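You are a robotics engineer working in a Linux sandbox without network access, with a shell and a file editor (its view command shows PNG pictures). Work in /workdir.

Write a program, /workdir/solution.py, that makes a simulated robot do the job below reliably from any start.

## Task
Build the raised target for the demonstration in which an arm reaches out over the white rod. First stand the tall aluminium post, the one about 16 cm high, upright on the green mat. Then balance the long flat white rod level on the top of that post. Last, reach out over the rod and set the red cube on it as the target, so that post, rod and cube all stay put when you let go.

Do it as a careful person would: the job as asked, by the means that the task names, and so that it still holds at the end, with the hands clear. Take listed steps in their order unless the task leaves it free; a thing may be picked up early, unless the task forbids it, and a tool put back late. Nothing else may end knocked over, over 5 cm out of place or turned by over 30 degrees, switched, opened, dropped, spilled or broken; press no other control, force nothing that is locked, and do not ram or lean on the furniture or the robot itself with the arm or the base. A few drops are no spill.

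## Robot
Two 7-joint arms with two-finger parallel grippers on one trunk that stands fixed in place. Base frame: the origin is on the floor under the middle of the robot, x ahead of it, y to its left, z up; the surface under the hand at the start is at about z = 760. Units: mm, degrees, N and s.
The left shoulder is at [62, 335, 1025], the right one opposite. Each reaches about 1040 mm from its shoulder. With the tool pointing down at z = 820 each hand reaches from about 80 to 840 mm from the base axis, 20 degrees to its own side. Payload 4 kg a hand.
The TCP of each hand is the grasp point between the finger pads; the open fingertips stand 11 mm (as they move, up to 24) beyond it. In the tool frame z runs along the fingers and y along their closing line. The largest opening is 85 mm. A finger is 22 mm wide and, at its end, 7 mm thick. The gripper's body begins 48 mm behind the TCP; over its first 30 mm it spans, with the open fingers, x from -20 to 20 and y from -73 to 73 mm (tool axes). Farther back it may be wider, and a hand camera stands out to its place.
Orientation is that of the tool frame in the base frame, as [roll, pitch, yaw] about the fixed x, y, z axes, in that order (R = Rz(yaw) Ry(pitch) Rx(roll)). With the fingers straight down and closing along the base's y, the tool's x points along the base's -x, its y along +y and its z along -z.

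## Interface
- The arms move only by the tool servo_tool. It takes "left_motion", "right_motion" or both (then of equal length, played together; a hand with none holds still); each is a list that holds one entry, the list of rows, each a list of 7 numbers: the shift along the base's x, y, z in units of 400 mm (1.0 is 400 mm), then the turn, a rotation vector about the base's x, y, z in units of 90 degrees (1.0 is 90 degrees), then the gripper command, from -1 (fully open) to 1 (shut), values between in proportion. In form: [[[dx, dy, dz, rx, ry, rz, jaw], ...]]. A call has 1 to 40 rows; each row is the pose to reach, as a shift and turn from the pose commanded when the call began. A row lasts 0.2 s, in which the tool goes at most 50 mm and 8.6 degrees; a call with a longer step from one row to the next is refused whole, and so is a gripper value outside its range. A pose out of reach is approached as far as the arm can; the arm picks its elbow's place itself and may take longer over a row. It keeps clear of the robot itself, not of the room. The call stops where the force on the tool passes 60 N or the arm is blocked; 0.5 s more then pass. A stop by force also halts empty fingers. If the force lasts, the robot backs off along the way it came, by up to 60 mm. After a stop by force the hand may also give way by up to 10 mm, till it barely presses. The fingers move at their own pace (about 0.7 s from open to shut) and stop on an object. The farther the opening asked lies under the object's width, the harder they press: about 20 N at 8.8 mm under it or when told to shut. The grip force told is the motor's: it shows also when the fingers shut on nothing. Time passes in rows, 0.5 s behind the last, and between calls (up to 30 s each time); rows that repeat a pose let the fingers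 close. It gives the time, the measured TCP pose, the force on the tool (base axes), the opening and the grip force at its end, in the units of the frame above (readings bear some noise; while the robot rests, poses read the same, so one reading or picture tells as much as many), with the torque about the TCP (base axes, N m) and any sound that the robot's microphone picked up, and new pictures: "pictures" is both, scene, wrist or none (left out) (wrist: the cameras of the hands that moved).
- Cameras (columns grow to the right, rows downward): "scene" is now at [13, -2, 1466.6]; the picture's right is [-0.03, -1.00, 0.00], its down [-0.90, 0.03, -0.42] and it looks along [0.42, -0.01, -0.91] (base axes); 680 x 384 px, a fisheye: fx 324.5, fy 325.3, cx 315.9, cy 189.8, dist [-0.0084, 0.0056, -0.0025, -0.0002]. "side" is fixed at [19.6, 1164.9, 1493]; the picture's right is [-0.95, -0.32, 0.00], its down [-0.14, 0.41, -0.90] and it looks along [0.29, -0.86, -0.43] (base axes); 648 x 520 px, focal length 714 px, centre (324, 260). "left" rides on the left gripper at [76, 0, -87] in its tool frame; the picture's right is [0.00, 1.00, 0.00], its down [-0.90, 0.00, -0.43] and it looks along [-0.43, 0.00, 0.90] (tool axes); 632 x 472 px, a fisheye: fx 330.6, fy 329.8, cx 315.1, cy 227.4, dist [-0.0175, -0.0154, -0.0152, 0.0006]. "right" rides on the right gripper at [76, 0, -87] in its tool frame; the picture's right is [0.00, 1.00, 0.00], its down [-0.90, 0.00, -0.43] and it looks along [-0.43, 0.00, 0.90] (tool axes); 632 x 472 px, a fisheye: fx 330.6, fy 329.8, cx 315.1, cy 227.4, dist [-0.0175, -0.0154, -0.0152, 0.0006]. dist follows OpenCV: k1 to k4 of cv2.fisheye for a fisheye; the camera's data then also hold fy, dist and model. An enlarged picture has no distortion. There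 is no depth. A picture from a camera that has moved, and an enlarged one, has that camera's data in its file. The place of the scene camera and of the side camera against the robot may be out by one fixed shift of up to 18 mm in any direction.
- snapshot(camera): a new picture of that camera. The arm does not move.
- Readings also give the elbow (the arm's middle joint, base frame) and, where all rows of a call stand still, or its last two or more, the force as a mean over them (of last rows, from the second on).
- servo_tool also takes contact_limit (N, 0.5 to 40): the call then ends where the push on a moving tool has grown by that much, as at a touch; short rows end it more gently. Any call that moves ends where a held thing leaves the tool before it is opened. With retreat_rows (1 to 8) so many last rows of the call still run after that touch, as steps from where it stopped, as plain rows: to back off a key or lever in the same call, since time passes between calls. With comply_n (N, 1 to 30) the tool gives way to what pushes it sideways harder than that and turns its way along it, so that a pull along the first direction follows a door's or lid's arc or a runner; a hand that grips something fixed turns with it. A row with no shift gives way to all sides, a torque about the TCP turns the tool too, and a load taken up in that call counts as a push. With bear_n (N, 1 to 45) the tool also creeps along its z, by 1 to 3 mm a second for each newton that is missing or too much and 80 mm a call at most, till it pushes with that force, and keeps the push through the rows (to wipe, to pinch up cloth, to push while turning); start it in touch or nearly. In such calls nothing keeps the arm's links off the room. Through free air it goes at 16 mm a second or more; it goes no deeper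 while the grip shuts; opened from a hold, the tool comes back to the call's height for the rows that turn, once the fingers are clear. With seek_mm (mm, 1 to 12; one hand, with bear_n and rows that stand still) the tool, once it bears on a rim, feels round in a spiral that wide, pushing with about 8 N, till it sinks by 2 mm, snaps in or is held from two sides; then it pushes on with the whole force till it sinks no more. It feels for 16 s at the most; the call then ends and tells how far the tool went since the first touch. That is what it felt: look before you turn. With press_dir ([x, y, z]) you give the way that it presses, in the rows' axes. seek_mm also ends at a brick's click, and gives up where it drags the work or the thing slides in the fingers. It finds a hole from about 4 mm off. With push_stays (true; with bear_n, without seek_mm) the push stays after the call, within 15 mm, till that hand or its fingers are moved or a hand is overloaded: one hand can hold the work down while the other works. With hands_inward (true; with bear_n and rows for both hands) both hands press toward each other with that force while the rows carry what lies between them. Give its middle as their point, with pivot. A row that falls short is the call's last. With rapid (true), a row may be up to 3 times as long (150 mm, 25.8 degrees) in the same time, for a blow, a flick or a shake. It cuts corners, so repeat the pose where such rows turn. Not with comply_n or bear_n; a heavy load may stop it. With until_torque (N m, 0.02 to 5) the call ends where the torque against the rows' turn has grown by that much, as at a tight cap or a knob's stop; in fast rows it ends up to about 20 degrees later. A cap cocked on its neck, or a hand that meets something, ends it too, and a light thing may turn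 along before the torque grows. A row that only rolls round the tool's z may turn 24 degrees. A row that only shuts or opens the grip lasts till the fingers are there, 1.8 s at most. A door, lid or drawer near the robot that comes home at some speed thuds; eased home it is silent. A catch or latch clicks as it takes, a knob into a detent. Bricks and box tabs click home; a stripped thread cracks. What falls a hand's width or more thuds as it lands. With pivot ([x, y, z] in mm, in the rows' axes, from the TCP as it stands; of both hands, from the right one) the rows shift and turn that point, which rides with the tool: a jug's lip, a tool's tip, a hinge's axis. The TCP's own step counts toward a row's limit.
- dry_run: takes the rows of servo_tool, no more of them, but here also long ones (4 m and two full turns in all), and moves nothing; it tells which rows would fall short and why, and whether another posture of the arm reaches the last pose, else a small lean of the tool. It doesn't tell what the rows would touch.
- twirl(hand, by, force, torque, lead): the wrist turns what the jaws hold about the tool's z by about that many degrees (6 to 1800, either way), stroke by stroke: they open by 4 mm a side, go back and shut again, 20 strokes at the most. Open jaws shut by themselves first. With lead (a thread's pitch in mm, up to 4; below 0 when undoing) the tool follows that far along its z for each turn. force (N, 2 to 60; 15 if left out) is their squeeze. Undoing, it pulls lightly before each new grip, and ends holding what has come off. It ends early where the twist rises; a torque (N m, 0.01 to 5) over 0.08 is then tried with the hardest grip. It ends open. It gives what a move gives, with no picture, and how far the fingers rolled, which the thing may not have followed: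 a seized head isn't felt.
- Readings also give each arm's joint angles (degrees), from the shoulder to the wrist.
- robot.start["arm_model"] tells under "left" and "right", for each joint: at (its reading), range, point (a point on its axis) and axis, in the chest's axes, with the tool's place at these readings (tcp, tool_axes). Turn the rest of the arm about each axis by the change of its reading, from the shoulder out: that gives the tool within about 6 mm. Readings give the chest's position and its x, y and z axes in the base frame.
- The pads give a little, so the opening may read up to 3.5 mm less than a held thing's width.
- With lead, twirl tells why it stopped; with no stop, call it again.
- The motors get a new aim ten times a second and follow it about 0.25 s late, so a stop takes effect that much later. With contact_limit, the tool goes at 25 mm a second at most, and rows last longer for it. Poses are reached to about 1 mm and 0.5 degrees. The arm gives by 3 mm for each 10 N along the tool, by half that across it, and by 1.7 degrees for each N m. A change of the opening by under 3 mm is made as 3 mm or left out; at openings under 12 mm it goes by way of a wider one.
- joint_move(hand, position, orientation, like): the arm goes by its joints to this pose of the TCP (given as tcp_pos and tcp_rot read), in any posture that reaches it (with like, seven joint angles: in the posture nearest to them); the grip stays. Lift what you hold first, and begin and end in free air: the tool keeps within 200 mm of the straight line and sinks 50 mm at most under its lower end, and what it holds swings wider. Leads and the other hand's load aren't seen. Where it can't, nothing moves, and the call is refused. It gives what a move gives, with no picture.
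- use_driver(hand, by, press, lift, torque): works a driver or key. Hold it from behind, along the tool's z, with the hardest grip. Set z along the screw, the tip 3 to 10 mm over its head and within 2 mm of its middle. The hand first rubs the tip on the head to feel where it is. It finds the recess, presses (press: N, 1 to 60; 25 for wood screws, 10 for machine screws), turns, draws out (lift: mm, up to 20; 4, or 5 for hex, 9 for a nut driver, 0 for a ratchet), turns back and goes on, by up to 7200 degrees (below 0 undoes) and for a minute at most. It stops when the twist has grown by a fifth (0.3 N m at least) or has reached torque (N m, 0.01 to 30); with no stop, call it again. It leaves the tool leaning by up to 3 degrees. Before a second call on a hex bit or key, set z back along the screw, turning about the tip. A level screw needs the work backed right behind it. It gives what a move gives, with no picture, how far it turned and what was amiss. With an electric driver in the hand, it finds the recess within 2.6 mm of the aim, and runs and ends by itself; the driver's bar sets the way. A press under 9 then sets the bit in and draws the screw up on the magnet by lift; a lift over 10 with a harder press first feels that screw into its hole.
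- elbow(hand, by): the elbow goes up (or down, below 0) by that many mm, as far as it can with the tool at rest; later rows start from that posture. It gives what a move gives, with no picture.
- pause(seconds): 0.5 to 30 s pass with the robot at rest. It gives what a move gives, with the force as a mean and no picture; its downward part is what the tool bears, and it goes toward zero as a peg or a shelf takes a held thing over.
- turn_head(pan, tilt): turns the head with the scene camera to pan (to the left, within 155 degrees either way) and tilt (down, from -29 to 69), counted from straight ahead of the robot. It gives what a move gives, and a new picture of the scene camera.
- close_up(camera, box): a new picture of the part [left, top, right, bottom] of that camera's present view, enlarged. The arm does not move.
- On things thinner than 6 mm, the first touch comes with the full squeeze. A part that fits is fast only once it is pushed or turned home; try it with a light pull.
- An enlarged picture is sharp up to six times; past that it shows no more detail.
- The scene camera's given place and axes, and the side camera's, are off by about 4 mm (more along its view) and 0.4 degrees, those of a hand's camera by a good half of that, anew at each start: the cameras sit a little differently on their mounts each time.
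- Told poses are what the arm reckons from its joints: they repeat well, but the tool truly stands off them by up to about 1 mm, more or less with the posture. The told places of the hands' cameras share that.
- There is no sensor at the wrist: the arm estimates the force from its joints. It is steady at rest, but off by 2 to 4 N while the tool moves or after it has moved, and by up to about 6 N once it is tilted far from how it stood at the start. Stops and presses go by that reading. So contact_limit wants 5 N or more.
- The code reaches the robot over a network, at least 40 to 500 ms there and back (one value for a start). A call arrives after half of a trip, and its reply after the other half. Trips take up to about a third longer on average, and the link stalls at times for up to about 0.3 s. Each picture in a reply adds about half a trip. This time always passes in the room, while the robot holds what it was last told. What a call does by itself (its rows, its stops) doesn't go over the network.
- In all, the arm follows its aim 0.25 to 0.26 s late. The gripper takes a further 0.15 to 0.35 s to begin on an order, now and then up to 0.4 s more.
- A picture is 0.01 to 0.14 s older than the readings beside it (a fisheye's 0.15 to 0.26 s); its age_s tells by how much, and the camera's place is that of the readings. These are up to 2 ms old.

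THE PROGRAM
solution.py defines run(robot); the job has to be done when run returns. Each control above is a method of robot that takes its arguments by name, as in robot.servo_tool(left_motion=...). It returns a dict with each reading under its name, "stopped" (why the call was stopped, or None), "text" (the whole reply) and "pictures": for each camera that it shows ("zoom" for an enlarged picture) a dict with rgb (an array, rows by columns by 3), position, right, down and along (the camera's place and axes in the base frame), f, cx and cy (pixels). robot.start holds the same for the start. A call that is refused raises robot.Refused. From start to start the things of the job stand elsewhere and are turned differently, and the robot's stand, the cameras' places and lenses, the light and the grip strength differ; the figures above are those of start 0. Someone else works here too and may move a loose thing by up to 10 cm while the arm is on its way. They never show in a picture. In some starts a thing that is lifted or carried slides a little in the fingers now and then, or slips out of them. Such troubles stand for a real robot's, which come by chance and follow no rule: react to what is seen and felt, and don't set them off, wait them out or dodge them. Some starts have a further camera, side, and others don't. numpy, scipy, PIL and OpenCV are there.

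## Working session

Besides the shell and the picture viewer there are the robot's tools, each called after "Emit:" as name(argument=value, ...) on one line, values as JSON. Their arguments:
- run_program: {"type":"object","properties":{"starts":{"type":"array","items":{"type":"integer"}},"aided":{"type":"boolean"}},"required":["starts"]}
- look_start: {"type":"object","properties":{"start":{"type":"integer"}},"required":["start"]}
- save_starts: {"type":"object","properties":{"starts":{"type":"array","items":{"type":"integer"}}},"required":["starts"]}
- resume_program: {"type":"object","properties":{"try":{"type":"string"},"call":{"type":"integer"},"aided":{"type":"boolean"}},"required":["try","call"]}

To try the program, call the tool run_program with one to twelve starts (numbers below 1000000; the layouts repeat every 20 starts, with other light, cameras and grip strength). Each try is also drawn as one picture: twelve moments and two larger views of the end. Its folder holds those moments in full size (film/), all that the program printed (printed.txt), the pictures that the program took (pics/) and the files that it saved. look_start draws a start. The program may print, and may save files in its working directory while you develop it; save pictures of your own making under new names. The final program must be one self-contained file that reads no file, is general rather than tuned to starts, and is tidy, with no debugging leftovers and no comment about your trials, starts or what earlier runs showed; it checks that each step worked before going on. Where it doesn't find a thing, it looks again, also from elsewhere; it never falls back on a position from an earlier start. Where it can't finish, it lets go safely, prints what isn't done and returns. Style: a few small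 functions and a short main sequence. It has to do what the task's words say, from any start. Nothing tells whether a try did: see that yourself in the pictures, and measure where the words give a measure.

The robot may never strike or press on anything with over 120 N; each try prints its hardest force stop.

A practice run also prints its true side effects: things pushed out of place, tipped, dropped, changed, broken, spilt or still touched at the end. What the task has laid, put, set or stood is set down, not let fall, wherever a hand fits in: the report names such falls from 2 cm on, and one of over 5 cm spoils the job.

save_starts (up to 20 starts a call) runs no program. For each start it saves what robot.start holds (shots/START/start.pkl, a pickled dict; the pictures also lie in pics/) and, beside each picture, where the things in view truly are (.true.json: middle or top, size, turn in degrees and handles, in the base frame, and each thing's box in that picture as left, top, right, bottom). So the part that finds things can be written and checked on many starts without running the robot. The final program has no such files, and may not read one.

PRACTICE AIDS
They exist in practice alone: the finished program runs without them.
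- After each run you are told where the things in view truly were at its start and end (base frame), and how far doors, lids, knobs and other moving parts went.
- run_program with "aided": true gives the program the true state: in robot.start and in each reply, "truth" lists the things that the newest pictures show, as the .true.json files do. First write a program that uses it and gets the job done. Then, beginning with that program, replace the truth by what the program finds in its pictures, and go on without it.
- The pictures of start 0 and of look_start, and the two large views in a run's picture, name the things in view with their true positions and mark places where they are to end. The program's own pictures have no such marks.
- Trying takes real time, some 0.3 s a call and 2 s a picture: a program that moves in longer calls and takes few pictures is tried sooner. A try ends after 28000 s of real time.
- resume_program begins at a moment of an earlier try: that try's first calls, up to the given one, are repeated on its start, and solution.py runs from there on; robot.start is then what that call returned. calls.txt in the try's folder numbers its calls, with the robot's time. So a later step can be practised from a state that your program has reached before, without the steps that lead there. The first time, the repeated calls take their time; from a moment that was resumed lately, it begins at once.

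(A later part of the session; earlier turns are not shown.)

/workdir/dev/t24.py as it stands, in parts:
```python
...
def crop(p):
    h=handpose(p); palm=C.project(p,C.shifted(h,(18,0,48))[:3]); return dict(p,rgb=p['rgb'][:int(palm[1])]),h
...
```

Emit:
run_program(starts=[96,97,98,99,100,101,102,103,104,105], aided=false)

```text
start 96: the program ran to its end; ended at 373 s after 205 calls; force stops 0; side effects: none; picture: runs/043_start96/film.png
truly, at the start (base frame, mm): aluminium profile post middle [948.0, -195.0, 840.0], turned -28.0 degrees; green grid mat middle [786.0, 110.0, 761.0], turned -90.0 degrees; white rod middle [364.0, 186.0, 764.0], turned 101.0 degrees; aluminium post top top [948.0, -195.0, 920.0], turned -30.0 degrees; red cube middle [578.0, -86.0, 775.0], turned -114.0 degrees; esc key middle [557.0, -349.0, 793.0], slid to -0.0 (shut 0.0, open 3.0); grave key middle [537.0, -359.0, 791.0], slid to -0.0 (shut 0.0, open 3.0); tab key middle [522.0, -372.0, 790.0], slid to -0.0 (shut 0.0, open 3.0); media web key middle [585.0, -340.0, 793.0], slid to -0.0 (shut 0.0, open 1.0); caps key middle [506.0, -382.0, 788.0], slid to -0.0 (shut 0.0, open 3.0); one key middle [546.0, -376.0, 791.0], slid to -0.0 (shut 0.0, open 3.0); ctrl key middle [471.0, -397.0, 785.0], slid to -0.0 (shut 0.0, open 3.0); shift key middle [492.0, -395.0, 787.0], slid to -0.0 (shut 0.0, open 3.0); media mail key middle [593.0, -357.0, 793.0], slid to -0.0 (shut 0.0, open 1.0); letter q key middle [533.0, -393.0, 790.0], slid to -0.0 (shut 0.0, open 3.0); function one key middle [574.0, -383.0, 793.0], slid to -0.0 (shut 0.0, open 3.0)
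truly, at the end (base frame, mm): aluminium profile post middle [634.0, 200.0, 843.0], turned 0.0 degrees; green grid mat middle [786.0, 110.0, 761.0], turned -90.0 degrees; white rod middle [634.0, 202.0, 927.0], turned 120.0 degrees; aluminium post top top [634.0, 200.0, 923.0], turned -2.0 degrees; red cube middle [636.0, 201.0, 940.0], turned -150.0 degrees; space key middle [529.0, -512.0, 785.0], slid to -0.0 (shut 0.0, open 3.0); alt key middle [494.0, -442.0, 785.0], slid to -0.0 (shut 0.0, open 3.0); letter b key middle [540.0, -491.0, 787.0], slid to -0.0 (shut 0.0, open 3.0); letter n key middle [548.0, -508.0, 787.0], slid to -0.0 (shut 0.0, open 3.0); letter v key middle [531.0, -474.0, 787.0], slid to -0.0 (shut 0.0, open 3.0); letter m key middle [557.0, -525.0, 787.0], slid to -0.0 (shut 0.0, open 3.0); right alt key middle [564.0, -582.0, 785.0], slid to -0.0 (shut 0.0, open 3.0); letter c key middle [523.0, -457.0, 787.0], slid to -0.0 (shut 0.0, open 3.0); comma key middle [565.0, -542.0, 787.0], slid to -0.0 (shut 0.0, open 3.0); fn key middle [483.0, -421.0, 785.0], slid to -0.0 (shut 0.0, open 3.0); letter x key middle [514.0, -440.0, 787.0], slid to -0.0 (shut 0.0, open 3.0)
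truly, parts that move: esc key slides from 0 (shut) to 3 (open) mm: -0 at the start, -0 to -0 on the way, -0 at the end; grave key slides from 0 (shut) to 3 (open) mm: -0 at the start, -0 to -0 on the way, -0 at the end; tab key slides from 0 (shut) to 3 (open) mm: -0 at the start, -0 to -0 on the way, -0 at the end; media web key slides from 0 (shut) to 1 (open) mm: -0 at the start, -0 to -0 on the way, -0 at the end; caps key slides from 0 (shut) to 3 (open) mm: -0 at the start, -0 to -0 on the way, -0 at the end; one key slides from 0 (shut) to 3 (open) mm: -0 at the start, -0 to -0 on the way, -0 at the end; ctrl key slides from 0 (shut) to 3 (open) mm: -0 at the start, -0 to -0 on the way, -0 at the end; shift key slides from 0 (shut) to 3 (open) mm: -0 at the start, -0 to -0 on the way, -0 at the end
Setback: stopped in row 10 (right hand): the held thing left the tool; the commanded pose is now the measured one
Setback: stopped in row 9 (left hand): the held thing left the tool; the commanded pose is now the measured one
Setback: stopped in row 4 (left hand): the held thing left the tool; the commanded pose is now the measured one
Post, rod and cube are in place.

start 97: the program ran to its end; ended at 215 s after 113 calls; force stops 0; side effects: none; picture: runs/043_start97/film.png
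truly, at the start (base frame, mm): aluminium profile post middle [917.0, -246.0, 840.0], turned -163.0 degrees; green grid mat middle [786.0, 110.0, 761.0], turned -90.0 degrees; white rod middle [329.0, 38.0, 764.0], turned 88.0 degrees; aluminium post top top [917.0, -246.0, 920.0], turned -165.0 degrees; red cube middle [540.0, -77.0, 775.0], turned -94.0 degrees; grave key middle [537.0, -359.0, 791.0], slid to -0.0 (shut 0.0, open 3.0); tab key middle [522.0, -372.0, 790.0], slid to -0.0 (shut 0.0, open 3.0); caps key middle [506.0, -382.0, 788.0], slid to -0.0 (shut 0.0, open 3.0); esc key middle [557.0, -349.0, 793.0], slid to -0.0 (shut 0.0, open 3.0); shift key middle [492.0, -395.0, 787.0], slid to -0.0 (shut 0.0, open 3.0); ctrl key middle [471.0, -397.0, 785.0], slid to -0.0 (shut 0.0, open 3.0); one key middle [546.0, -376.0, 791.0], slid to -0.0 (shut 0.0, open 3.0); letter q key middle [533.0, -393.0, 790.0], slid to -0.0 (shut 0.0, open 3.0); letter a key middle [518.0, -406.0, 788.0], slid to -0.0 (shut 0.0, open 3.0); media web key middle [585.0, -340.0, 793.0], slid to -0.0 (shut 0.0, open 1.0); fn key middle [483.0, -421.0, 785.0], slid to -0.0 (shut 0.0, open 3.0)
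truly, at the end (base frame, mm): aluminium profile post middle [624.0, 202.0, 843.0], turned -150.0 degrees; green grid mat middle [786.0, 110.0, 761.0], turned -90.0 degrees; white rod middle [626.0, 204.0, 927.0], turned 105.0 degrees; aluminium post top top [624.0, 202.0, 923.0], turned -152.0 degrees; red cube middle [626.0, 202.0, 940.0], turned -75.0 degrees; space key middle [529.0, -512.0, 785.0], slid to -0.0 (shut 0.0, open 3.0); alt key middle [494.0, -442.0, 785.0], slid to -0.0 (shut 0.0, open 3.0); letter b key middle [540.0, -491.0, 787.0], slid to -0.0 (shut 0.0, open 3.0); letter n key middle [548.0, -508.0, 787.0], slid to -0.0 (shut 0.0, open 3.0); letter v key middle [531.0, -474.0, 787.0], slid to -0.0 (shut 0.0, open 3.0); letter m key middle [557.0, -525.0, 787.0], slid to -0.0 (shut 0.0, open 3.0); right alt key middle [564.0, -582.0, 785.0], slid to -0.0 (shut 0.0, open 3.0); letter c key middle [523.0, -457.0, 787.0], slid to -0.0 (shut 0.0, open 3.0); comma key middle [565.0, -542.0, 787.0], slid to -0.0 (shut 0.0, open 3.0); fn key middle [483.0, -421.0, 785.0], slid to -0.0 (shut 0.0, open 3.0); letter x key middle [514.0, -440.0, 787.0], slid to -0.0 (shut 0.0, open 3.0)
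truly, parts that move: grave key slides from 0 (shut) to 3 (open) mm: -0 at the start, -0 to -0 on the way, -0 at the end; tab key slides from 0 (shut) to 3 (open) mm: -0 at the start, -0 to -0 on the way, -0 at the end; caps key slides from 0 (shut) to 3 (open) mm: -0 at the start, -0 to -0 on the way, -0 at the end; esc key slides from 0 (shut) to 3 (open) mm: -0 at the start, -0 to -0 on the way, -0 at the end; shift key slides from 0 (shut) to 3 (open) mm: -0 at the start, -0 to -0 on the way, -0 at the end; ctrl key slides from 0 (shut) to 3 (open) mm: -0 at the start, -0 to -0 on the way, -0 at the end; one key slides from 0 (shut) to 3 (open) mm: -0 at the start, -0 to -0 on the way, -0 at the end; letter q key slides from 0 (shut) to 3 (open) mm: -0 at the start, -0 to -0 on the way, -0 at the end
Post, rod and cube are in place.

start 98: the program ran to its end; ended at 218 s after 107 calls; force stops 0; side effects: none; picture: runs/043_start98/film.png
truly, at the start (base frame, mm): aluminium profile post middle [669.0, -188.0, 840.0], turned -29.0 degrees; green grid mat middle [736.0, 160.0, 761.0], turned -90.0 degrees; white rod middle [301.0, 194.0, 764.0], turned -91.0 degrees; aluminium post top top [669.0, -188.0, 920.0], turned -31.0 degrees; red cube middle [497.0, -192.0, 775.0], turned -153.0 degrees; esc key middle [507.0, -299.0, 793.0], slid to -0.0 (shut 0.0, open 3.0); grave key middle [487.0, -309.0, 791.0], slid to -0.0 (shut 0.0, open 3.0); tab key middle [472.0, -322.0, 790.0], slid to -0.0 (shut 0.0, open 3.0); media web key middle [535.0, -290.0, 793.0], slid to -0.0 (shut 0.0, open 1.0); caps key middle [456.0, -332.0, 788.0], slid to -0.0 (shut 0.0, open 3.0); one key middle [496.0, -326.0, 791.0], slid to -0.0 (shut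 0.0, open 3.0); shift key middle [442.0, -345.0, 787.0], slid to -0.0 (shut 0.0, open 3.0); media mail key middle [544.0, -307.0, 793.0], slid to -0.0 (shut 0.0, open 1.0); ctrl key middle [422.0, -347.0, 785.0], slid to -0.0 (shut 0.0, open 3.0); letter q key middle [483.0, -343.0, 790.0], slid to -0.0 (shut 0.0, open 3.0); function one key middle [524.0, -333.0, 793.0], slid to -0.0 (shut 0.0, open 3.0)
truly, at the end (base frame, mm): aluminium profile post middle [586.0, 247.0, 843.0], turned -15.0 degrees; green grid mat middle [736.0, 160.0, 761.0], turned -90.0 degrees; white rod middle [586.0, 246.0, 927.0], turned -90.0 degrees; aluminium post top top [586.0, 247.0, 923.0], turned -17.0 degrees; red cube middle [586.0, 240.0, 940.0], turned -180.0 degrees; right alt key middle [514.0, -532.0, 785.0], slid to -0.0 (shut 0.0, open 3.0); menu key middle [525.0, -553.0, 785.0], slid to -0.0 (shut 0.0, open 3.0); space key middle [479.0, -462.0, 785.0], slid to -0.0 (shut 0.0, open 3.0); right ctrl key middle [537.0, -576.0, 785.0], slid to -0.0 (shut 0.0, open 3.0); dot key middle [524.0, -509.0, 787.0], slid to -0.0 (shut 0.0, open 3.0); comma key middle [515.0, -492.0, 787.0], slid to -0.0 (shut 0.0, open 3.0); slash key middle [532.0, -525.0, 787.0], slid to -0.0 (shut 0.0, open 3.0); letter m key middle [507.0, -475.0, 787.0], slid to -0.0 (shut 0.0, open 3.0); right shift key middle [548.0, -557.0, 787.0], slid to -0.0 (shut 0.0, open 3.0); letter n key middle [498.0, -458.0, 787.0], slid to -0.0 (shut 0.0, open 3.0); left key middle [550.0, -603.0, 785.0], slid to -0.0 (shut 0.0, open 3.0)
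truly, parts that move: esc key slides from 0 (shut) to 3 (open) mm: -0 at the start, -0 to -0 on the way, -0 at the end; grave key slides from 0 (shut) to 3 (open) mm: -0 at the start, -0 to -0 on the way, -0 at the end; tab key slides from 0 (shut) to 3 (open) mm: -0 at the start, -0 to -0 on the way, -0 at the end; media web key slides from 0 (shut) to 1 (open) mm: -0 at the start, -0 to -0 on the way, -0 at the end; caps key slides from 0 (shut) to 3 (open) mm: -0 at the start, -0 to -0 on the way, -0 at the end; one key slides from 0 (shut) to 3 (open) mm: -0 at the start, -0 to -0 on the way, -0 at the end; shift key slides from 0 (shut) to 3 (open) mm: -0 at the start, -0 to -0 on the way, -0 at the end; media mail key slides from 0 (shut) to 1 (open) mm: -0 at the start, -0 to -0 on the way, -0 at the end
Post, rod and cube are in place.

start 99: the program ran to its end; ended at 242 s after 126 calls; force stops 0; side effects: none; picture: runs/043_start99/film.png
truly, at the start (base frame, mm): aluminium profile post middle [927.0, -245.0, 840.0], turned 21.0 degrees; green grid mat middle [786.0, 110.0, 761.0], turned -90.0 degrees; white rod middle [466.0, 67.0, 764.0], turned -84.0 degrees; aluminium post top top [927.0, -245.0, 920.0], turned 19.0 degrees; red cube middle [713.0, -259.0, 775.0], turned 63.0 degrees; grave key middle [537.0, -359.0, 791.0], slid to -0.0 (shut 0.0, open 3.0); esc key middle [557.0, -349.0, 793.0], slid to -0.0 (shut 0.0, open 3.0); tab key middle [522.0, -372.0, 790.0], slid to -0.0 (shut 0.0, open 3.0); caps key middle [506.0, -382.0, 788.0], slid to -0.0 (shut 0.0, open 3.0); ctrl key middle [471.0, -397.0, 785.0], slid to -0.0 (shut 0.0, open 3.0); shift key middle [492.0, -395.0, 787.0], slid to -0.0 (shut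 0.0, open 3.0); media web key middle [585.0, -340.0, 793.0], slid to -0.0 (shut 0.0, open 1.0); one key middle [546.0, -376.0, 791.0], slid to -0.0 (shut 0.0, open 3.0); letter q key middle [533.0, -393.0, 790.0], slid to -0.0 (shut 0.0, open 3.0); letter a key middle [518.0, -406.0, 788.0], slid to -0.0 (shut 0.0, open 3.0); media mail key middle [593.0, -357.0, 793.0], slid to -0.0 (shut 0.0, open 1.0)
truly, at the end (base frame, mm): aluminium profile post middle [616.0, 199.0, 843.0], turned 30.0 degrees; green grid mat middle [786.0, 110.0, 761.0], turned -90.0 degrees; white rod middle [616.0, 199.0, 927.0], turned -90.0 degrees; aluminium post top top [616.0, 199.0, 923.0], turned 28.0 degrees; red cube middle [616.0, 204.0, 940.0], turned 0.0 degrees; space key middle [529.0, -512.0, 785.0], slid to -0.0 (shut 0.0, open 3.0); alt key middle [494.0, -442.0, 785.0], slid to -0.0 (shut 0.0, open 3.0); letter b key middle [540.0, -491.0, 787.0], slid to -0.0 (shut 0.0, open 3.0); letter n key middle [548.0, -508.0, 787.0], slid to -0.0 (shut 0.0, open 3.0); letter v key middle [531.0, -474.0, 787.0], slid to -0.0 (shut 0.0, open 3.0); letter m key middle [557.0, -525.0, 787.0], slid to -0.0 (shut 0.0, open 3.0); right alt key middle [564.0, -582.0, 785.0], slid to -0.0 (shut 0.0, open 3.0); letter c key middle [523.0, -457.0, 787.0], slid to -0.0 (shut 0.0, open 3.0); comma key middle [565.0, -542.0, 787.0], slid to -0.0 (shut 0.0, open 3.0); fn key middle [483.0, -421.0, 785.0], slid to -0.0 (shut 0.0, open 3.0); letter x key middle [514.0, -440.0, 787.0], slid to -0.0 (shut 0.0, open 3.0)
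truly, parts that move: grave key slides from 0 (shut) to 3 (open) mm: -0 at the start, -0 to -0 on the way, -0 at the end; esc key slides from 0 (shut) to 3 (open) mm: -0 at the start, -0 to -0 on the way, -0 at the end; tab key slides from 0 (shut) to 3 (open) mm: -0 at the start, -0 to -0 on the way, -0 at the end; caps key slides from 0 (shut) to 3 (open) mm: -0 at the start, -0 to -0 on the way, -0 at the end; ctrl key slides from 0 (shut) to 3 (open) mm: -0 at the start, -0 to -0 on the way, -0 at the end; shift key slides from 0 (shut) to 3 (open) mm: -0 at the start, -0 to -0 on the way, -0 at the end; media web key slides from 0 (shut) to 1 (open) mm: -0 at the start, -0 to -0 on the way, -0 at the end; one key slides from 0 (shut) to 3 (open) mm: -0 at the start, -0 to -0 on the way, -0 at the end
Post, rod and cube are in place.

start 100: the program ran to its end; ended at 333 s after 179 calls; force stops 0; side effects: none; picture: runs/043_start100/film.png
truly, at the start (base frame, mm): aluminium profile post middle [959.0, -274.0, 840.0], turned -131.0 degrees; green grid mat middle [736.0, 60.0, 761.0], turned -90.0 degrees; white rod middle [269.0, 105.0, 764.0], turned -100.0 degrees; aluminium post top top [959.0, -274.0, 920.0], turned -133.0 degrees; red cube middle [643.0, -204.0, 775.0], turned 111.0 degrees; esc key middle [507.0, -399.0, 793.0], slid to -0.0 (shut 0.0, open 3.0); grave key middle [487.0, -409.0, 791.0], slid to -0.0 (shut 0.0, open 3.0); media web key middle [535.0, -390.0, 793.0], slid to -0.0 (shut 0.0, open 1.0); tab key middle [472.0, -422.0, 790.0], slid to -0.0 (shut 0.0, open 3.0); one key middle [496.0, -426.0, 791.0], slid to -0.0 (shut 0.0, open 3.0); media mail key middle [543.0, -407.0, 793.0], slid to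 -0.0 (shut 0.0, open 1.0); caps key middle [456.0, -432.0, 788.0], slid to -0.0 (shut 0.0, open 3.0); function one key middle [524.0, -433.0, 793.0], slid to -0.0 (shut 0.0, open 3.0); letter q key middle [483.0, -443.0, 790.0], slid to -0.0 (shut 0.0, open 3.0); two key middle [504.0, -443.0, 791.0], slid to -0.0 (shut 0.0, open 3.0); media find key middle [552.0, -424.0, 793.0], slid to -0.0 (shut 0.0, open 1.0)
truly, at the end (base frame, mm): aluminium profile post middle [582.0, 156.0, 843.0], turned -105.0 degrees; green grid mat middle [736.0, 60.0, 761.0], turned -90.0 degrees; white rod middle [587.0, 155.0, 927.0], turned -90.0 degrees; aluminium post top top [582.0, 156.0, 923.0], turned -107.0 degrees; red cube middle [586.0, 159.0, 940.0], turned 180.0 degrees; space key middle [479.0, -562.0, 785.0], slid to -0.0 (shut 0.0, open 3.0); alt key middle [444.0, -492.0, 785.0], slid to -0.0 (shut 0.0, open 3.0); letter v key middle [481.0, -524.0, 787.0], slid to -0.0 (shut 0.0, open 3.0); letter b key middle [490.0, -541.0, 787.0], slid to -0.0 (shut 0.0, open 3.0); letter c key middle [473.0, -507.0, 787.0], slid to -0.0 (shut 0.0, open 3.0); letter n key middle [498.0, -558.0, 787.0], slid to -0.0 (shut 0.0, open 3.0); letter x key middle [464.0, -490.0, 787.0], slid to -0.0 (shut 0.0, open 3.0); fn key middle [433.0, -471.0, 785.0], slid to -0.0 (shut 0.0, open 3.0); letter m key middle [507.0, -575.0, 787.0], slid to -0.0 (shut 0.0, open 3.0); letter z key middle [455.0, -473.0, 787.0], slid to -0.0 (shut 0.0, open 3.0); letter g key middle [502.0, -524.0, 788.0], slid to -0.0 (shut 0.0, open 3.0)
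truly, parts that move: esc key slides from 0 (shut) to 3 (open) mm: -0 at the start, -0 to -0 on the way, -0 at the end; grave key slides from 0 (shut) to 3 (open) mm: -0 at the start, -0 to -0 on the way, -0 at the end; media web key slides from 0 (shut) to 1 (open) mm: -0 at the start, -0 to -0 on the way, -0 at the end; tab key slides from 0 (shut) to 3 (open) mm: -0 at the start, -0 to -0 on the way, -0 at the end; one key slides from 0 (shut) to 3 (open) mm: -0 at the start, -0 to -0 on the way, -0 at the end; media mail key slides from 0 (shut) to 1 (open) mm: -0 at the start, -0 to -0 on the way, -0 at the end; caps key slides from 0 (shut) to 3 (open) mm: -0 at the start, -0 to -0 on the way, -0 at the end; function one key slides from 0 (shut) to 3 (open) mm: -0 at the start, -0 to -0 on the way, -0 at the end
Setback: stopped in row 21 (right hand): the held thing left the tool; the commanded pose is now the measured one
Setback: stopped in row 9 (left hand): the held thing left the tool; the commanded pose is now the measured one
Post, rod and cube are in place.

start 101: the program ran to its end; ended at 202 s after 113 calls; force stops 0; side effects: none; picture: runs/043_start101/film.png
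truly, at the start (base frame, mm): aluminium profile post middle [800.0, -184.0, 840.0], turned 87.0 degrees; green grid mat middle [736.0, 110.0, 761.0], turned -90.0 degrees; white rod middle [259.0, -6.0, 764.0], turned -79.0 degrees; aluminium post top top [800.0, -184.0, 920.0], turned 85.0 degrees; red cube middle [671.0, -74.0, 775.0], turned 65.0 degrees; esc key middle [507.0, -349.0, 793.0], slid to -0.0 (shut 0.0, open 3.0); grave key middle [487.0, -359.0, 791.0], slid to -0.0 (shut 0.0, open 3.0); media web key middle [535.0, -340.0, 793.0], slid to -0.0 (shut 0.0, open 1.0); tab key middle [472.0, -372.0, 790.0], slid to -0.0 (shut 0.0, open 3.0); one key middle [496.0, -376.0, 791.0], slid to -0.0 (shut 0.0, open 3.0); caps key middle [456.0, -382.0, 788.0], slid to -0.0 (shut 0.0, open 3.0); media mail key middle [543.0, -357.0, 793.0], slid to -0.0 (shut 0.0, open 1.0); function one key middle [524.0, -383.0, 793.0], slid to -0.0 (shut 0.0, open 3.0); letter q key middle [483.0, -393.0, 790.0], slid to -0.0 (shut 0.0, open 3.0); two key middle [504.0, -393.0, 791.0], slid to -0.0 (shut 0.0, open 3.0); shift key middle [442.0, -395.0, 787.0], slid to -0.0 (shut 0.0, open 3.0)
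truly, at the end (base frame, mm): aluminium profile post middle [583.0, 193.0, 843.0], turned 120.0 degrees; green grid mat middle [736.0, 110.0, 761.0], turned -90.0 degrees; white rod middle [586.0, 190.0, 927.0], turned -105.0 degrees; aluminium post top top [583.0, 193.0, 923.0], turned 118.0 degrees; red cube middle [587.0, 192.0, 940.0], turned -15.0 degrees; space key middle [479.0, -512.0, 785.0], slid to -0.0 (shut 0.0, open 3.0); right alt key middle [514.0, -582.0, 785.0], slid to -0.0 (shut 0.0, open 3.0); letter m key middle [507.0, -525.0, 787.0], slid to -0.0 (shut 0.0, open 3.0); letter n key middle [498.0, -508.0, 787.0], slid to -0.0 (shut 0.0, open 3.0); comma key middle [515.0, -542.0, 787.0], slid to -0.0 (shut 0.0, open 3.0); letter b key middle [490.0, -491.0, 787.0], slid to -0.0 (shut 0.0, open 3.0); dot key middle [524.0, -559.0, 787.0], slid to -0.0 (shut 0.0, open 3.0); letter v key middle [481.0, -474.0, 787.0], slid to -0.0 (shut 0.0, open 3.0); menu key middle [525.0, -603.0, 785.0], slid to -0.0 (shut 0.0, open 3.0); slash key middle [532.0, -576.0, 787.0], slid to -0.0 (shut 0.0, open 3.0); letter c key middle [473.0, -457.0, 787.0], slid to -0.0 (shut 0.0, open 3.0)
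truly, parts that move: esc key slides from 0 (shut) to 3 (open) mm: -0 at the start, -0 to -0 on the way, -0 at the end; grave key slides from 0 (shut) to 3 (open) mm: -0 at the start, -0 to -0 on the way, -0 at the end; media web key slides from 0 (shut) to 1 (open) mm: -0 at the start, -0 to -0 on the way, -0 at the end; tab key slides from 0 (shut) to 3 (open) mm: -0 at the start, -0 to -0 on the way, -0 at the end; one key slides from 0 (shut) to 3 (open) mm: -0 at the start, -0 to -0 on the way, -0 at the end; caps key slides from 0 (shut) to 3 (open) mm: -0 at the start, -0 to -0 on the way, -0 at the end; media mail key slides from 0 (shut) to 1 (open) mm: -0 at the start, -0 to -0 on the way, -0 at the end; function one key slides from 0 (shut) to 3 (open) mm: -0 at the start, -0 to -0 on the way, -0 at the end
Post, rod and cube are in place.

start 102: the program ran to its end; ended at 207 s after 108 calls; force stops 0; side effects: none; picture: runs/043_start102/film.png
truly, at the start (base frame, mm): aluminium profile post middle [607.0, -179.0, 840.0], turned 157.0 degrees; green grid mat middle [736.0, 160.0, 761.0], turned -90.0 degrees; white rod middle [361.0, 151.0, 764.0], turned 59.0 degrees; aluminium post top top [607.0, -179.0, 920.0], turned 155.0 degrees; red cube middle [666.0, -19.0, 775.0], turned -1.0 degrees; esc key middle [507.0, -299.0, 793.0], slid to -0.0 (shut 0.0, open 3.0); grave key middle [487.0, -309.0, 791.0], slid to -0.0 (shut 0.0, open 3.0); media web key middle [535.0, -290.0, 793.0], slid to -0.0 (shut 0.0, open 1.0); tab key middle [472.0, -322.0, 790.0], slid to -0.0 (shut 0.0, open 3.0); one key middle [496.0, -326.0, 791.0], slid to -0.0 (shut 0.0, open 3.0); caps key middle [456.0, -332.0, 788.0], slid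 to -0.0 (shut 0.0, open 3.0); media mail key middle [543.0, -307.0, 793.0], slid to -0.0 (shut 0.0, open 1.0); letter q key middle [483.0, -343.0, 790.0], slid to -0.0 (shut 0.0, open 3.0); function one key middle [524.0, -333.0, 793.0], slid to -0.0 (shut 0.0, open 3.0); shift key middle [442.0, -345.0, 787.0], slid to -0.0 (shut 0.0, open 3.0); two key middle [504.0, -343.0, 791.0], slid to -0.0 (shut 0.0, open 3.0)
truly, at the end (base frame, mm): aluminium profile post middle [586.0, 241.0, 843.0], turned 164.0 degrees; green grid mat middle [736.0, 160.0, 761.0], turned -90.0 degrees; white rod middle [586.0, 242.0, 927.0], turned 75.0 degrees; aluminium post top top [586.0, 241.0, 923.0], turned 162.0 degrees; red cube middle [587.0, 243.0, 940.0], turned -15.0 degrees; right alt key middle [514.0, -532.0, 785.0], slid to -0.0 (shut 0.0, open 3.0); menu key middle [525.0, -553.0, 785.0], slid to -0.0 (shut 0.0, open 3.0); space key middle [479.0, -462.0, 785.0], slid to -0.0 (shut 0.0, open 3.0); right ctrl key middle [537.0, -577.0, 785.0], slid to -0.0 (shut 0.0, open 3.0); dot key middle [524.0, -509.0, 787.0], slid to -0.0 (shut 0.0, open 3.0); comma key middle [515.0, -492.0, 787.0], slid to -0.0 (shut 0.0, open 3.0); slash key middle [532.0, -526.0, 787.0], slid to -0.0 (shut 0.0, open 3.0); letter m key middle [507.0, -475.0, 787.0], slid to -0.0 (shut 0.0, open 3.0); right shift key middle [548.0, -557.0, 787.0], slid to -0.0 (shut 0.0, open 3.0); letter n key middle [498.0, -458.0, 787.0], slid to -0.0 (shut 0.0, open 3.0); left key middle [550.0, -603.0, 785.0], slid to -0.0 (shut 0.0, open 3.0)
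truly, parts that move: esc key slides from 0 (shut) to 3 (open) mm: -0 at the start, -0 to -0 on the way, -0 at the end; grave key slides from 0 (shut) to 3 (open) mm: -0 at the start, -0 to -0 on the way, -0 at the end; media web key slides from 0 (shut) to 1 (open) mm: -0 at the start, -0 to -0 on the way, -0 at the end; tab key slides from 0 (shut) to 3 (open) mm: -0 at the start, -0 to -0 on the way, -0 at the end; one key slides from 0 (shut) to 3 (open) mm: -0 at the start, -0 to -0 on the way, -0 at the end; caps key slides from 0 (shut) to 3 (open) mm: -0 at the start, -0 to -0 on the way, -0 at the end; media mail key slides from 0 (shut) to 1 (open) mm: -0 at the start, -0 to -0 on the way, -0 at the end; letter q key slides from 0 (shut) to 3 (open) mm: -0 at the start, -0 to -0 on the way, -0 at the end
Post, rod and cube are in place.

start 103: the program ran to its end; ended at 248 s after 123 calls; force stops 0; side effects: none; picture: runs/043_start103/film.png
truly, at the start (base frame, mm): aluminium profile post middle [1000.0, -65.0, 840.0], turned -87.0 degrees; green grid mat middle [736.0, 160.0, 761.0], turned -90.0 degrees; white rod middle [311.0, 196.0, 764.0], turned -81.0 degrees; aluminium post top top [1000.0, -65.0, 920.0], turned -89.0 degrees; red cube middle [691.0, -180.0, 775.0], turned 126.0 degrees; esc key middle [507.0, -299.0, 793.0], slid to -0.0 (shut 0.0, open 3.0); media web key middle [535.0, -290.0, 793.0], slid to -0.0 (shut 0.0, open 1.0); grave key middle [487.0, -309.0, 791.0], slid to -0.0 (shut 0.0, open 3.0); tab key middle [472.0, -322.0, 790.0], slid to -0.0 (shut 0.0, open 3.0); media mail key middle [544.0, -307.0, 793.0], slid to -0.0 (shut 0.0, open 1.0); one key middle [496.0, -326.0, 791.0],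 slid to -0.0 (shut 0.0, open 3.0); caps key middle [456.0, -332.0, 788.0], slid to -0.0 (shut 0.0, open 3.0); function one key middle [524.0, -333.0, 793.0], slid to -0.0 (shut 0.0, open 3.0); letter q key middle [483.0, -343.0, 790.0], slid to -0.0 (shut 0.0, open 3.0); grey ball stand middle [698.0, 167.0, 794.0], turned -90.0 degrees; media find key middle [552.0, -324.0, 793.0], slid to -0.0 (shut 0.0, open 1.0)
truly, at the end (base frame, mm): aluminium profile post middle [576.0, 259.0, 843.0], turned -60.0 degrees; green grid mat middle [736.0, 160.0, 761.0], turned -90.0 degrees; white rod middle [577.0, 260.0, 927.0], turned -90.0 degrees; aluminium post top top [576.0, 259.0, 923.0], turned -62.0 degrees; red cube middle [577.0, 262.0, 940.0], turned 90.0 degrees; right alt key middle [514.0, -532.0, 785.0], slid to -0.0 (shut 0.0, open 3.0); menu key middle [525.0, -553.0, 785.0], slid to -0.0 (shut 0.0, open 3.0); space key middle [479.0, -462.0, 785.0], slid to -0.0 (shut 0.0, open 3.0); right ctrl key middle [537.0, -576.0, 785.0], slid to -0.0 (shut 0.0, open 3.0); dot key middle [524.0, -509.0, 787.0], slid to -0.0 (shut 0.0, open 3.0); comma key middle [515.0, -492.0, 787.0], slid to -0.0 (shut 0.0, open 3.0); slash key middle [532.0, -525.0, 787.0], slid to -0.0 (shut 0.0, open 3.0); letter m key middle [507.0, -475.0, 787.0], slid to -0.0 (shut 0.0, open 3.0); right shift key middle [548.0, -557.0, 787.0], slid to -0.0 (shut 0.0, open 3.0); letter n key middle [498.0, -458.0, 787.0], slid to -0.0 (shut 0.0, open 3.0); left key middle [550.0, -603.0, 785.0], slid to -0.0 (shut 0.0, open 3.0)
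truly, parts that move: esc key slides from 0 (shut) to 3 (open) mm: -0 at the start, -0 to -0 on the way, -0 at the end; media web key slides from 0 (shut) to 1 (open) mm: -0 at the start, -0 to -0 on the way, -0 at the end; grave key slides from 0 (shut) to 3 (open) mm: -0 at the start, -0 to -0 on the way, -0 at the end; tab key slides from 0 (shut) to 3 (open) mm: -0 at the start, -0 to -0 on the way, -0 at the end; media mail key slides from 0 (shut) to 1 (open) mm: -0 at the start, -0 to -0 on the way, -0 at the end; one key slides from 0 (shut) to 3 (open) mm: -0 at the start, -0 to -0 on the way, -0 at the end; caps key slides from 0 (shut) to 3 (open) mm: -0 at the start, -0 to -0 on the way, -0 at the end; function one key slides from 0 (shut) to 3 (open) mm: -0 at the start, -0 to -0 on the way, -0 at the end
Post, rod and cube are in place.

start 104: the program ran to its end; ended at 225 s after 119 calls; force stops 0; side effects: none; picture: runs/043_start104/film.png
truly, at the start (base frame, mm): aluminium profile post middle [666.0, -275.0, 840.0], turned -62.0 degrees; green grid mat middle [736.0, 60.0, 761.0], turned -90.0 degrees; white rod middle [439.0, -152.0, 764.0], turned -3.0 degrees; aluminium post top top [666.0, -275.0, 920.0], turned -64.0 degrees; red cube middle [579.0, -240.0, 775.0], turned -87.0 degrees; grave key middle [487.0, -409.0, 791.0], slid to -0.0 (shut 0.0, open 3.0); esc key middle [507.0, -399.0, 793.0], slid to -0.0 (shut 0.0, open 3.0); tab key middle [472.0, -422.0, 790.0], slid to -0.0 (shut 0.0, open 3.0); caps key middle [456.0, -432.0, 788.0], slid to -0.0 (shut 0.0, open 3.0); media web key middle [535.0, -390.0, 793.0], slid to -0.0 (shut 0.0, open 1.0); ctrl key middle [421.0, -447.0, 785.0], slid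 to -0.0 (shut 0.0, open 3.0); one key middle [496.0, -426.0, 791.0], slid to -0.0 (shut 0.0, open 3.0); shift key middle [442.0, -445.0, 787.0], slid to -0.0 (shut 0.0, open 3.0); letter q key middle [483.0, -443.0, 790.0], slid to -0.0 (shut 0.0, open 3.0); media mail key middle [543.0, -407.0, 793.0], slid to -0.0 (shut 0.0, open 1.0); letter a key middle [468.0, -456.0, 788.0], slid to -0.0 (shut 0.0, open 3.0)
truly, at the end (base frame, mm): aluminium profile post middle [569.0, 152.0, 843.0], turned -30.0 degrees; green grid mat middle [736.0, 60.0, 761.0], turned -90.0 degrees; white rod middle [571.0, 153.0, 927.0], turned -90.0 degrees; aluminium post top top [569.0, 152.0, 923.0], turned -32.0 degrees; red cube middle [572.0, 151.0, 940.0], turned 0.0 degrees; space key middle [479.0, -562.0, 785.0], slid to -0.0 (shut 0.0, open 3.0); alt key middle [444.0, -492.0, 785.0], slid to -0.0 (shut 0.0, open 3.0); letter v key middle [481.0, -524.0, 787.0], slid to -0.0 (shut 0.0, open 3.0); letter b key middle [490.0, -541.0, 787.0], slid to -0.0 (shut 0.0, open 3.0); letter c key middle [473.0, -507.0, 787.0], slid to -0.0 (shut 0.0, open 3.0); letter n key middle [498.0, -558.0, 787.0], slid to -0.0 (shut 0.0, open 3.0); letter x key middle [464.0, -490.0, 787.0], slid to -0.0 (shut 0.0, open 3.0); fn key middle [433.0, -471.0, 785.0], slid to -0.0 (shut 0.0, open 3.0); letter m key middle [507.0, -575.0, 787.0], slid to -0.0 (shut 0.0, open 3.0); letter z key middle [455.0, -473.0, 787.0], slid to -0.0 (shut 0.0, open 3.0); letter g key middle [502.0, -524.0, 788.0], slid to -0.0 (shut 0.0, open 3.0)
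truly, parts that move: grave key slides from 0 (shut) to 3 (open) mm: -0 at the start, -0 to -0 on the way, -0 at the end; esc key slides from 0 (shut) to 3 (open) mm: -0 at the start, -0 to -0 on the way, -0 at the end; tab key slides from 0 (shut) to 3 (open) mm: -0 at the start, -0 to -0 on the way, -0 at the end; caps key slides from 0 (shut) to 3 (open) mm: -0 at the start, -0 to -0 on the way, -0 at the end; media web key slides from 0 (shut) to 1 (open) mm: -0 at the start, -0 to -0 on the way, -0 at the end; ctrl key slides from 0 (shut) to 3 (open) mm: -0 at the start, -0 to -0 on the way, -0 at the end; one key slides from 0 (shut) to 3 (open) mm: -0 at the start, -0 to -0 on the way, -0 at the end; shift key slides from 0 (shut) to 3 (open) mm: -0 at the start, -0 to -0 on the way, -0 at the end
Post, rod and cube are in place.

start 105: the program ran to its end; ended at 249 s after 118 calls; force stops 0; side effects: none; picture: runs/043_start105/film.png
truly, at the start (base frame, mm): aluminium profile post middle [823.0, -190.0, 840.0], turned 75.0 degrees; green grid mat middle [736.0, 110.0, 761.0], turned -90.0 degrees; white rod middle [297.0, 193.0, 764.0], turned -98.0 degrees; aluminium post top top [823.0, -190.0, 920.0], turned 73.0 degrees; red cube middle [597.0, -173.0, 775.0], turned 114.0 degrees; space key middle [479.0, -512.0, 785.0], slid to -0.0 (shut 0.0, open 3.0); alt key middle [444.0, -442.0, 785.0], slid to -0.0 (shut 0.0, open 3.0); letter b key middle [490.0, -491.0, 787.0], slid to -0.0 (shut 0.0, open 3.0); letter v key middle [481.0, -474.0, 787.0], slid to -0.0 (shut 0.0, open 3.0); fn key middle [433.0, -421.0, 785.0], slid to -0.0 (shut 0.0, open 3.0); letter n key middle [498.0, -508.0, 787.0], slid to -0.0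 (shut 0.0, open 3.0); letter c key middle [473.0, -457.0, 787.0], slid to -0.0 (shut 0.0, open 3.0); letter m key middle [507.0, -525.0, 787.0], slid to -0.0 (shut 0.0, open 3.0); letter x key middle [464.0, -440.0, 787.0], slid to -0.0 (shut 0.0, open 3.0); right alt key middle [514.0, -582.0, 785.0], slid to -0.0 (shut 0.0, open 3.0); comma key middle [515.0, -542.0, 787.0], slid to -0.0 (shut 0.0, open 3.0)
truly, at the end (base frame, mm): aluminium profile post middle [574.0, 175.0, 843.0], turned 105.0 degrees; green grid mat middle [736.0, 110.0, 761.0], turned -90.0 degrees; white rod middle [577.0, 174.0, 927.0], turned -90.0 degrees; aluminium post top top [574.0, 175.0, 923.0], turned 103.0 degrees; red cube middle [577.0, 175.0, 940.0], turned 90.0 degrees; space key middle [479.0, -512.0, 785.0], slid to -0.0 (shut 0.0, open 3.0); right alt key middle [514.0, -582.0, 785.0], slid to -0.0 (shut 0.0, open 3.0); letter m key middle [507.0, -525.0, 787.0], slid to -0.0 (shut 0.0, open 3.0); letter n key middle [498.0, -508.0, 787.0], slid to -0.0 (shut 0.0, open 3.0); comma key middle [515.0, -542.0, 787.0], slid to -0.0 (shut 0.0, open 3.0); letter b key middle [490.0, -491.0, 787.0], slid to -0.0 (shut 0.0, open 3.0); dot key middle [524.0, -559.0, 787.0], slid to -0.0 (shut 0.0, open 3.0); letter v key middle [481.0, -474.0, 787.0], slid to -0.0 (shut 0.0, open 3.0); menu key middle [525.0, -603.0, 785.0], slid to -0.0 (shut 0.0, open 3.0); slash key middle [532.0, -575.0, 787.0], slid to -0.0 (shut 0.0, open 3.0); letter j key middle [519.0, -508.0, 788.0], slid to -0.0 (shut 0.0, open 3.0)
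truly, parts that move: space key slides from 0 (shut) to 3 (open) mm: -0 at the start, -0 to -0 on the way, -0 at the end; alt key slides from 0 (shut) to 3 (open) mm: -0 at the start, -0 to -0 on the way, -0 at the end; letter b key slides from 0 (shut) to 3 (open) mm: -0 at the start, -0 to -0 on the way, -0 at the end; letter v key slides from 0 (shut) to 3 (open) mm: -0 at the start, -0 to -0 on the way, -0 at the end; fn key slides from 0 (shut) to 3 (open) mm: -0 at the start, -0 to -0 on the way, -0 at the end; letter n key slides from 0 (shut) to 3 (open) mm: -0 at the start, -0 to -0 on the way, -0 at the end; letter c key slides from 0 (shut) to 3 (open) mm: -0 at the start, -0 to -0 on the way, -0 at the end; letter m key slides from 0 (shut) to 3 (open) mm: -0 at the start, -0 to -0 on the way, -0 at the end
Post, rod and cube are in place.
```

View /workdir/runs/043_start96/film.png

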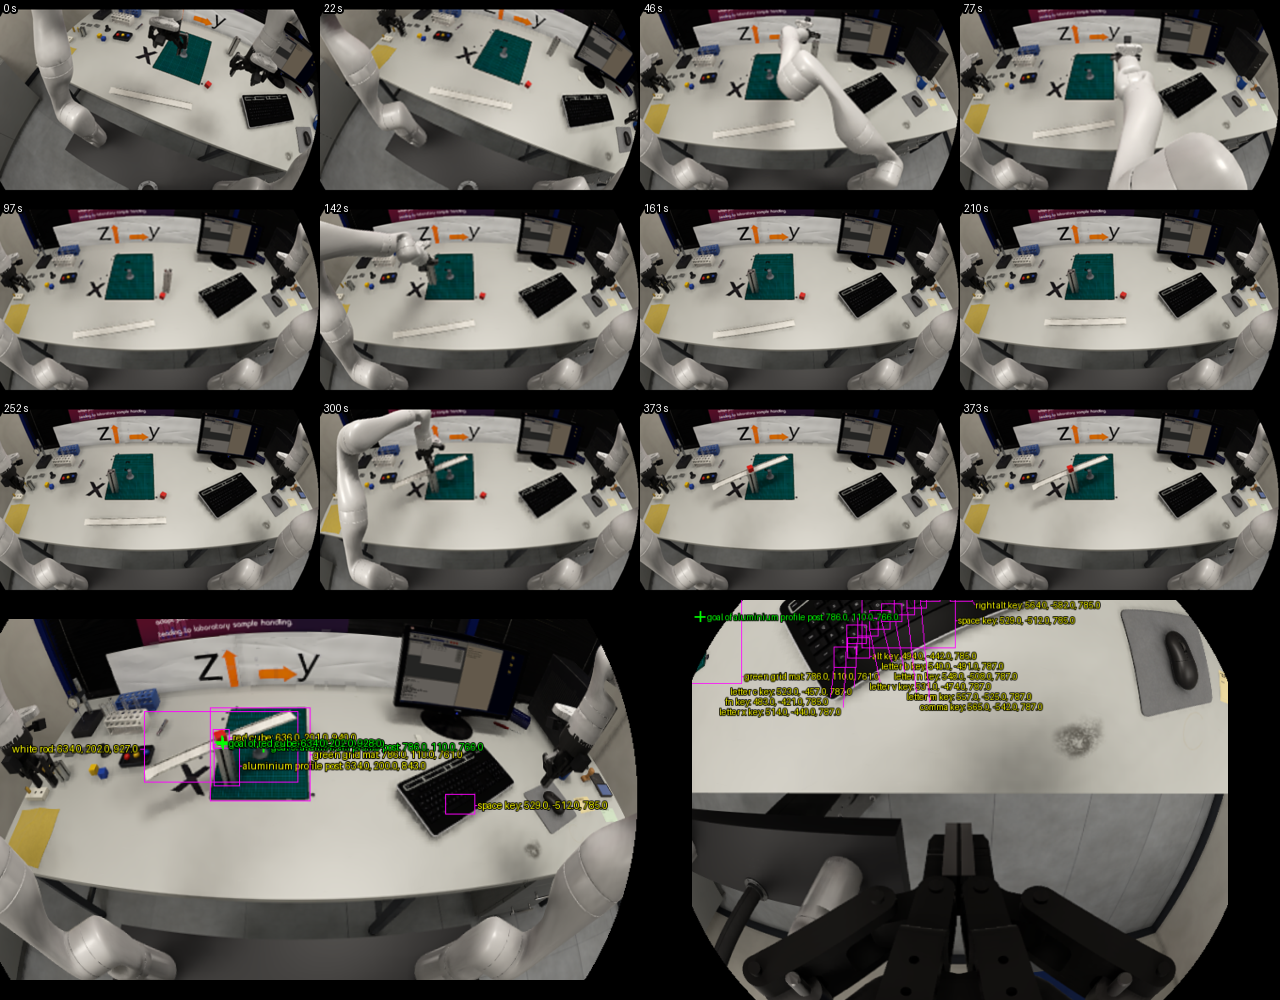

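View /workdir/runs/043_start100/film.png

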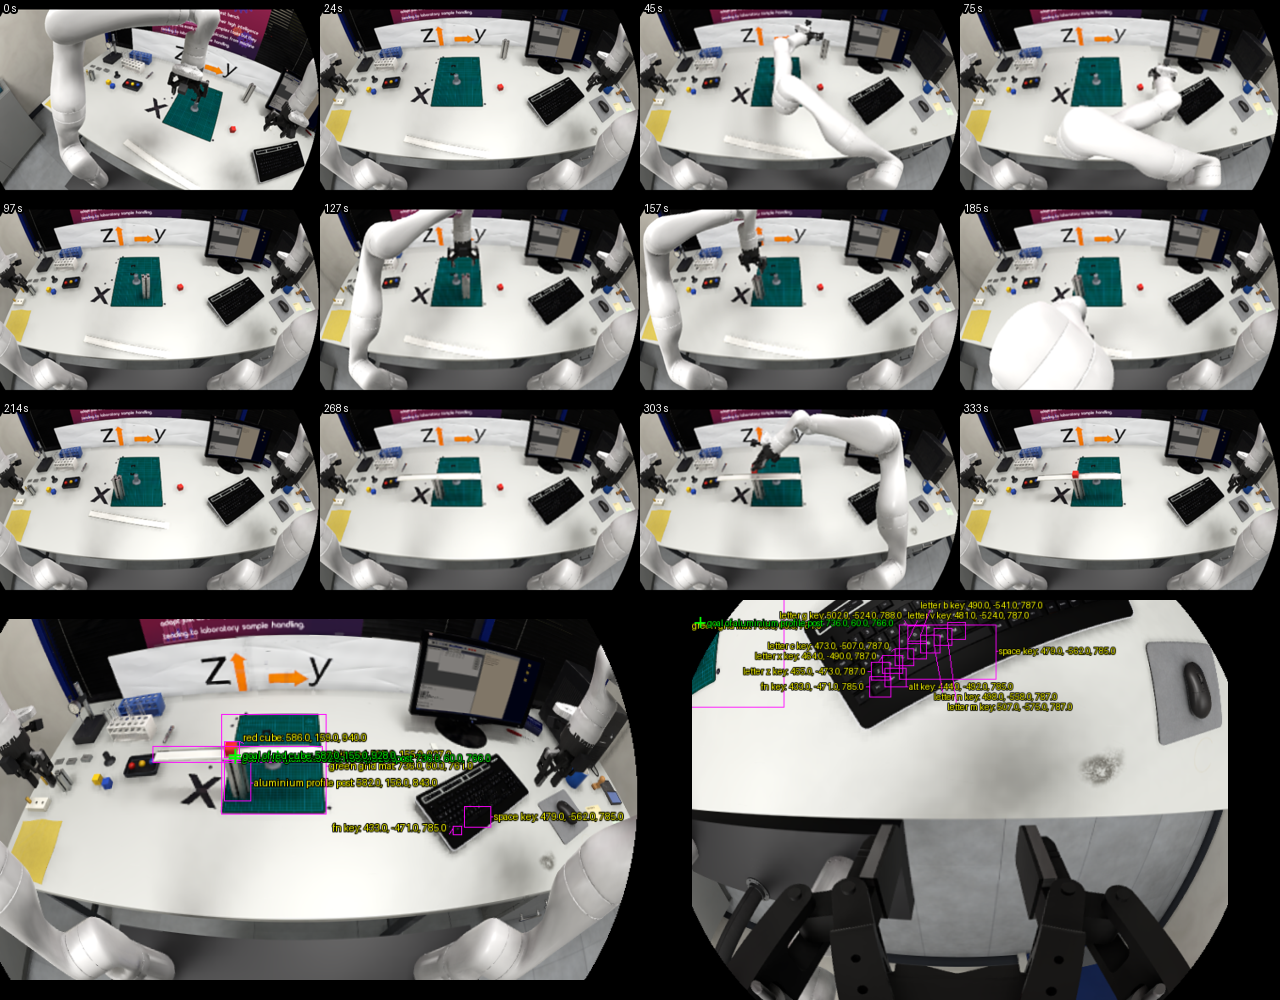

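```bash
cd /workdir && ls runs/043_start96 runs/043_start96/film && cat runs/043_start96/printed.txt && grep -n -i "left the tool" runs/043_start96/calls.txt runs/043_start100/calls.txt | cut -c1-220
```

```text
runs/043_start96:
calls.txt
film
film.png
pics
printed.txt
solution.py

runs/043_start96/film:
00_0s.png
01_22s.png
02_46s.png
03_77s.png
04_97s.png
05_142s.png
06_161s.png
07_210s.png
08_252s.png
09_300s.png
10_373s.png
11_373s.png
Setback: stopped in row 10 (right hand): the held thing left the tool; the commanded pose is now the measured one
Setback: stopped in row 9 (left hand): the held thing left the tool; the commanded pose is now the measured one
Setback: stopped in row 4 (left hand): the held thing left the tool; the commanded pose is now the measured one
Post, rod and cube are in place.
```

```bash
cd /workdir && python3 - <<'E'
from PIL import Image, ImageDraw
import glob
ims=[]
for s in range(96,106):
    f=sorted(glob.glob(f'runs/043_start{s}/film/*.png'))[-1]
    im=Image.open(f).convert('RGB'); w,h=im.size
    c=im.crop((int(w*.17),int(h*.17),int(w*.57),int(h*.62))).resize((400,254),Image.LANCZOS)
    ImageDraw.Draw(c).text((4,4),str(s),fill=(255,255,0)); ims.append(c)
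M=Image.new('RGB',(1600,254*3))
for i,c in enumerate(ims): M.paste(c,((i%4)*400,(i//4)*254))
M.save('dev/ends_043.png')
E
cmp solution.py runs/043_start105/solution.py && echo same; grep -c "left the tool" runs/04[23]_start*/printed.txt; grep -n "open(\|truth\|import " solution.py
```

```text
same
runs/042_start81/printed.txt:2
runs/042_start86/printed.txt:1
runs/042_start90/printed.txt:0
runs/042_start91/printed.txt:1
runs/042_start92/printed.txt:2
runs/042_start93/printed.txt:0
runs/042_start94/printed.txt:2
runs/042_start95/printed.txt:0
runs/043_start100/printed.txt:2
runs/043_start101/printed.txt:0
runs/043_start102/printed.txt:0
runs/043_start103/printed.txt:0
runs/043_start104/printed.txt:0
runs/043_start105/printed.txt:0
runs/043_start96/printed.txt:3
runs/043_start97/printed.txt:0
runs/043_start98/printed.txt:0
runs/043_start99/printed.txt:0
6:import collections
7:import contextlib
8:import itertools
10:import cv2
11:import numpy as np
12:from numpy.linalg import norm
13:from scipy.spatial.transform import Rotation
```

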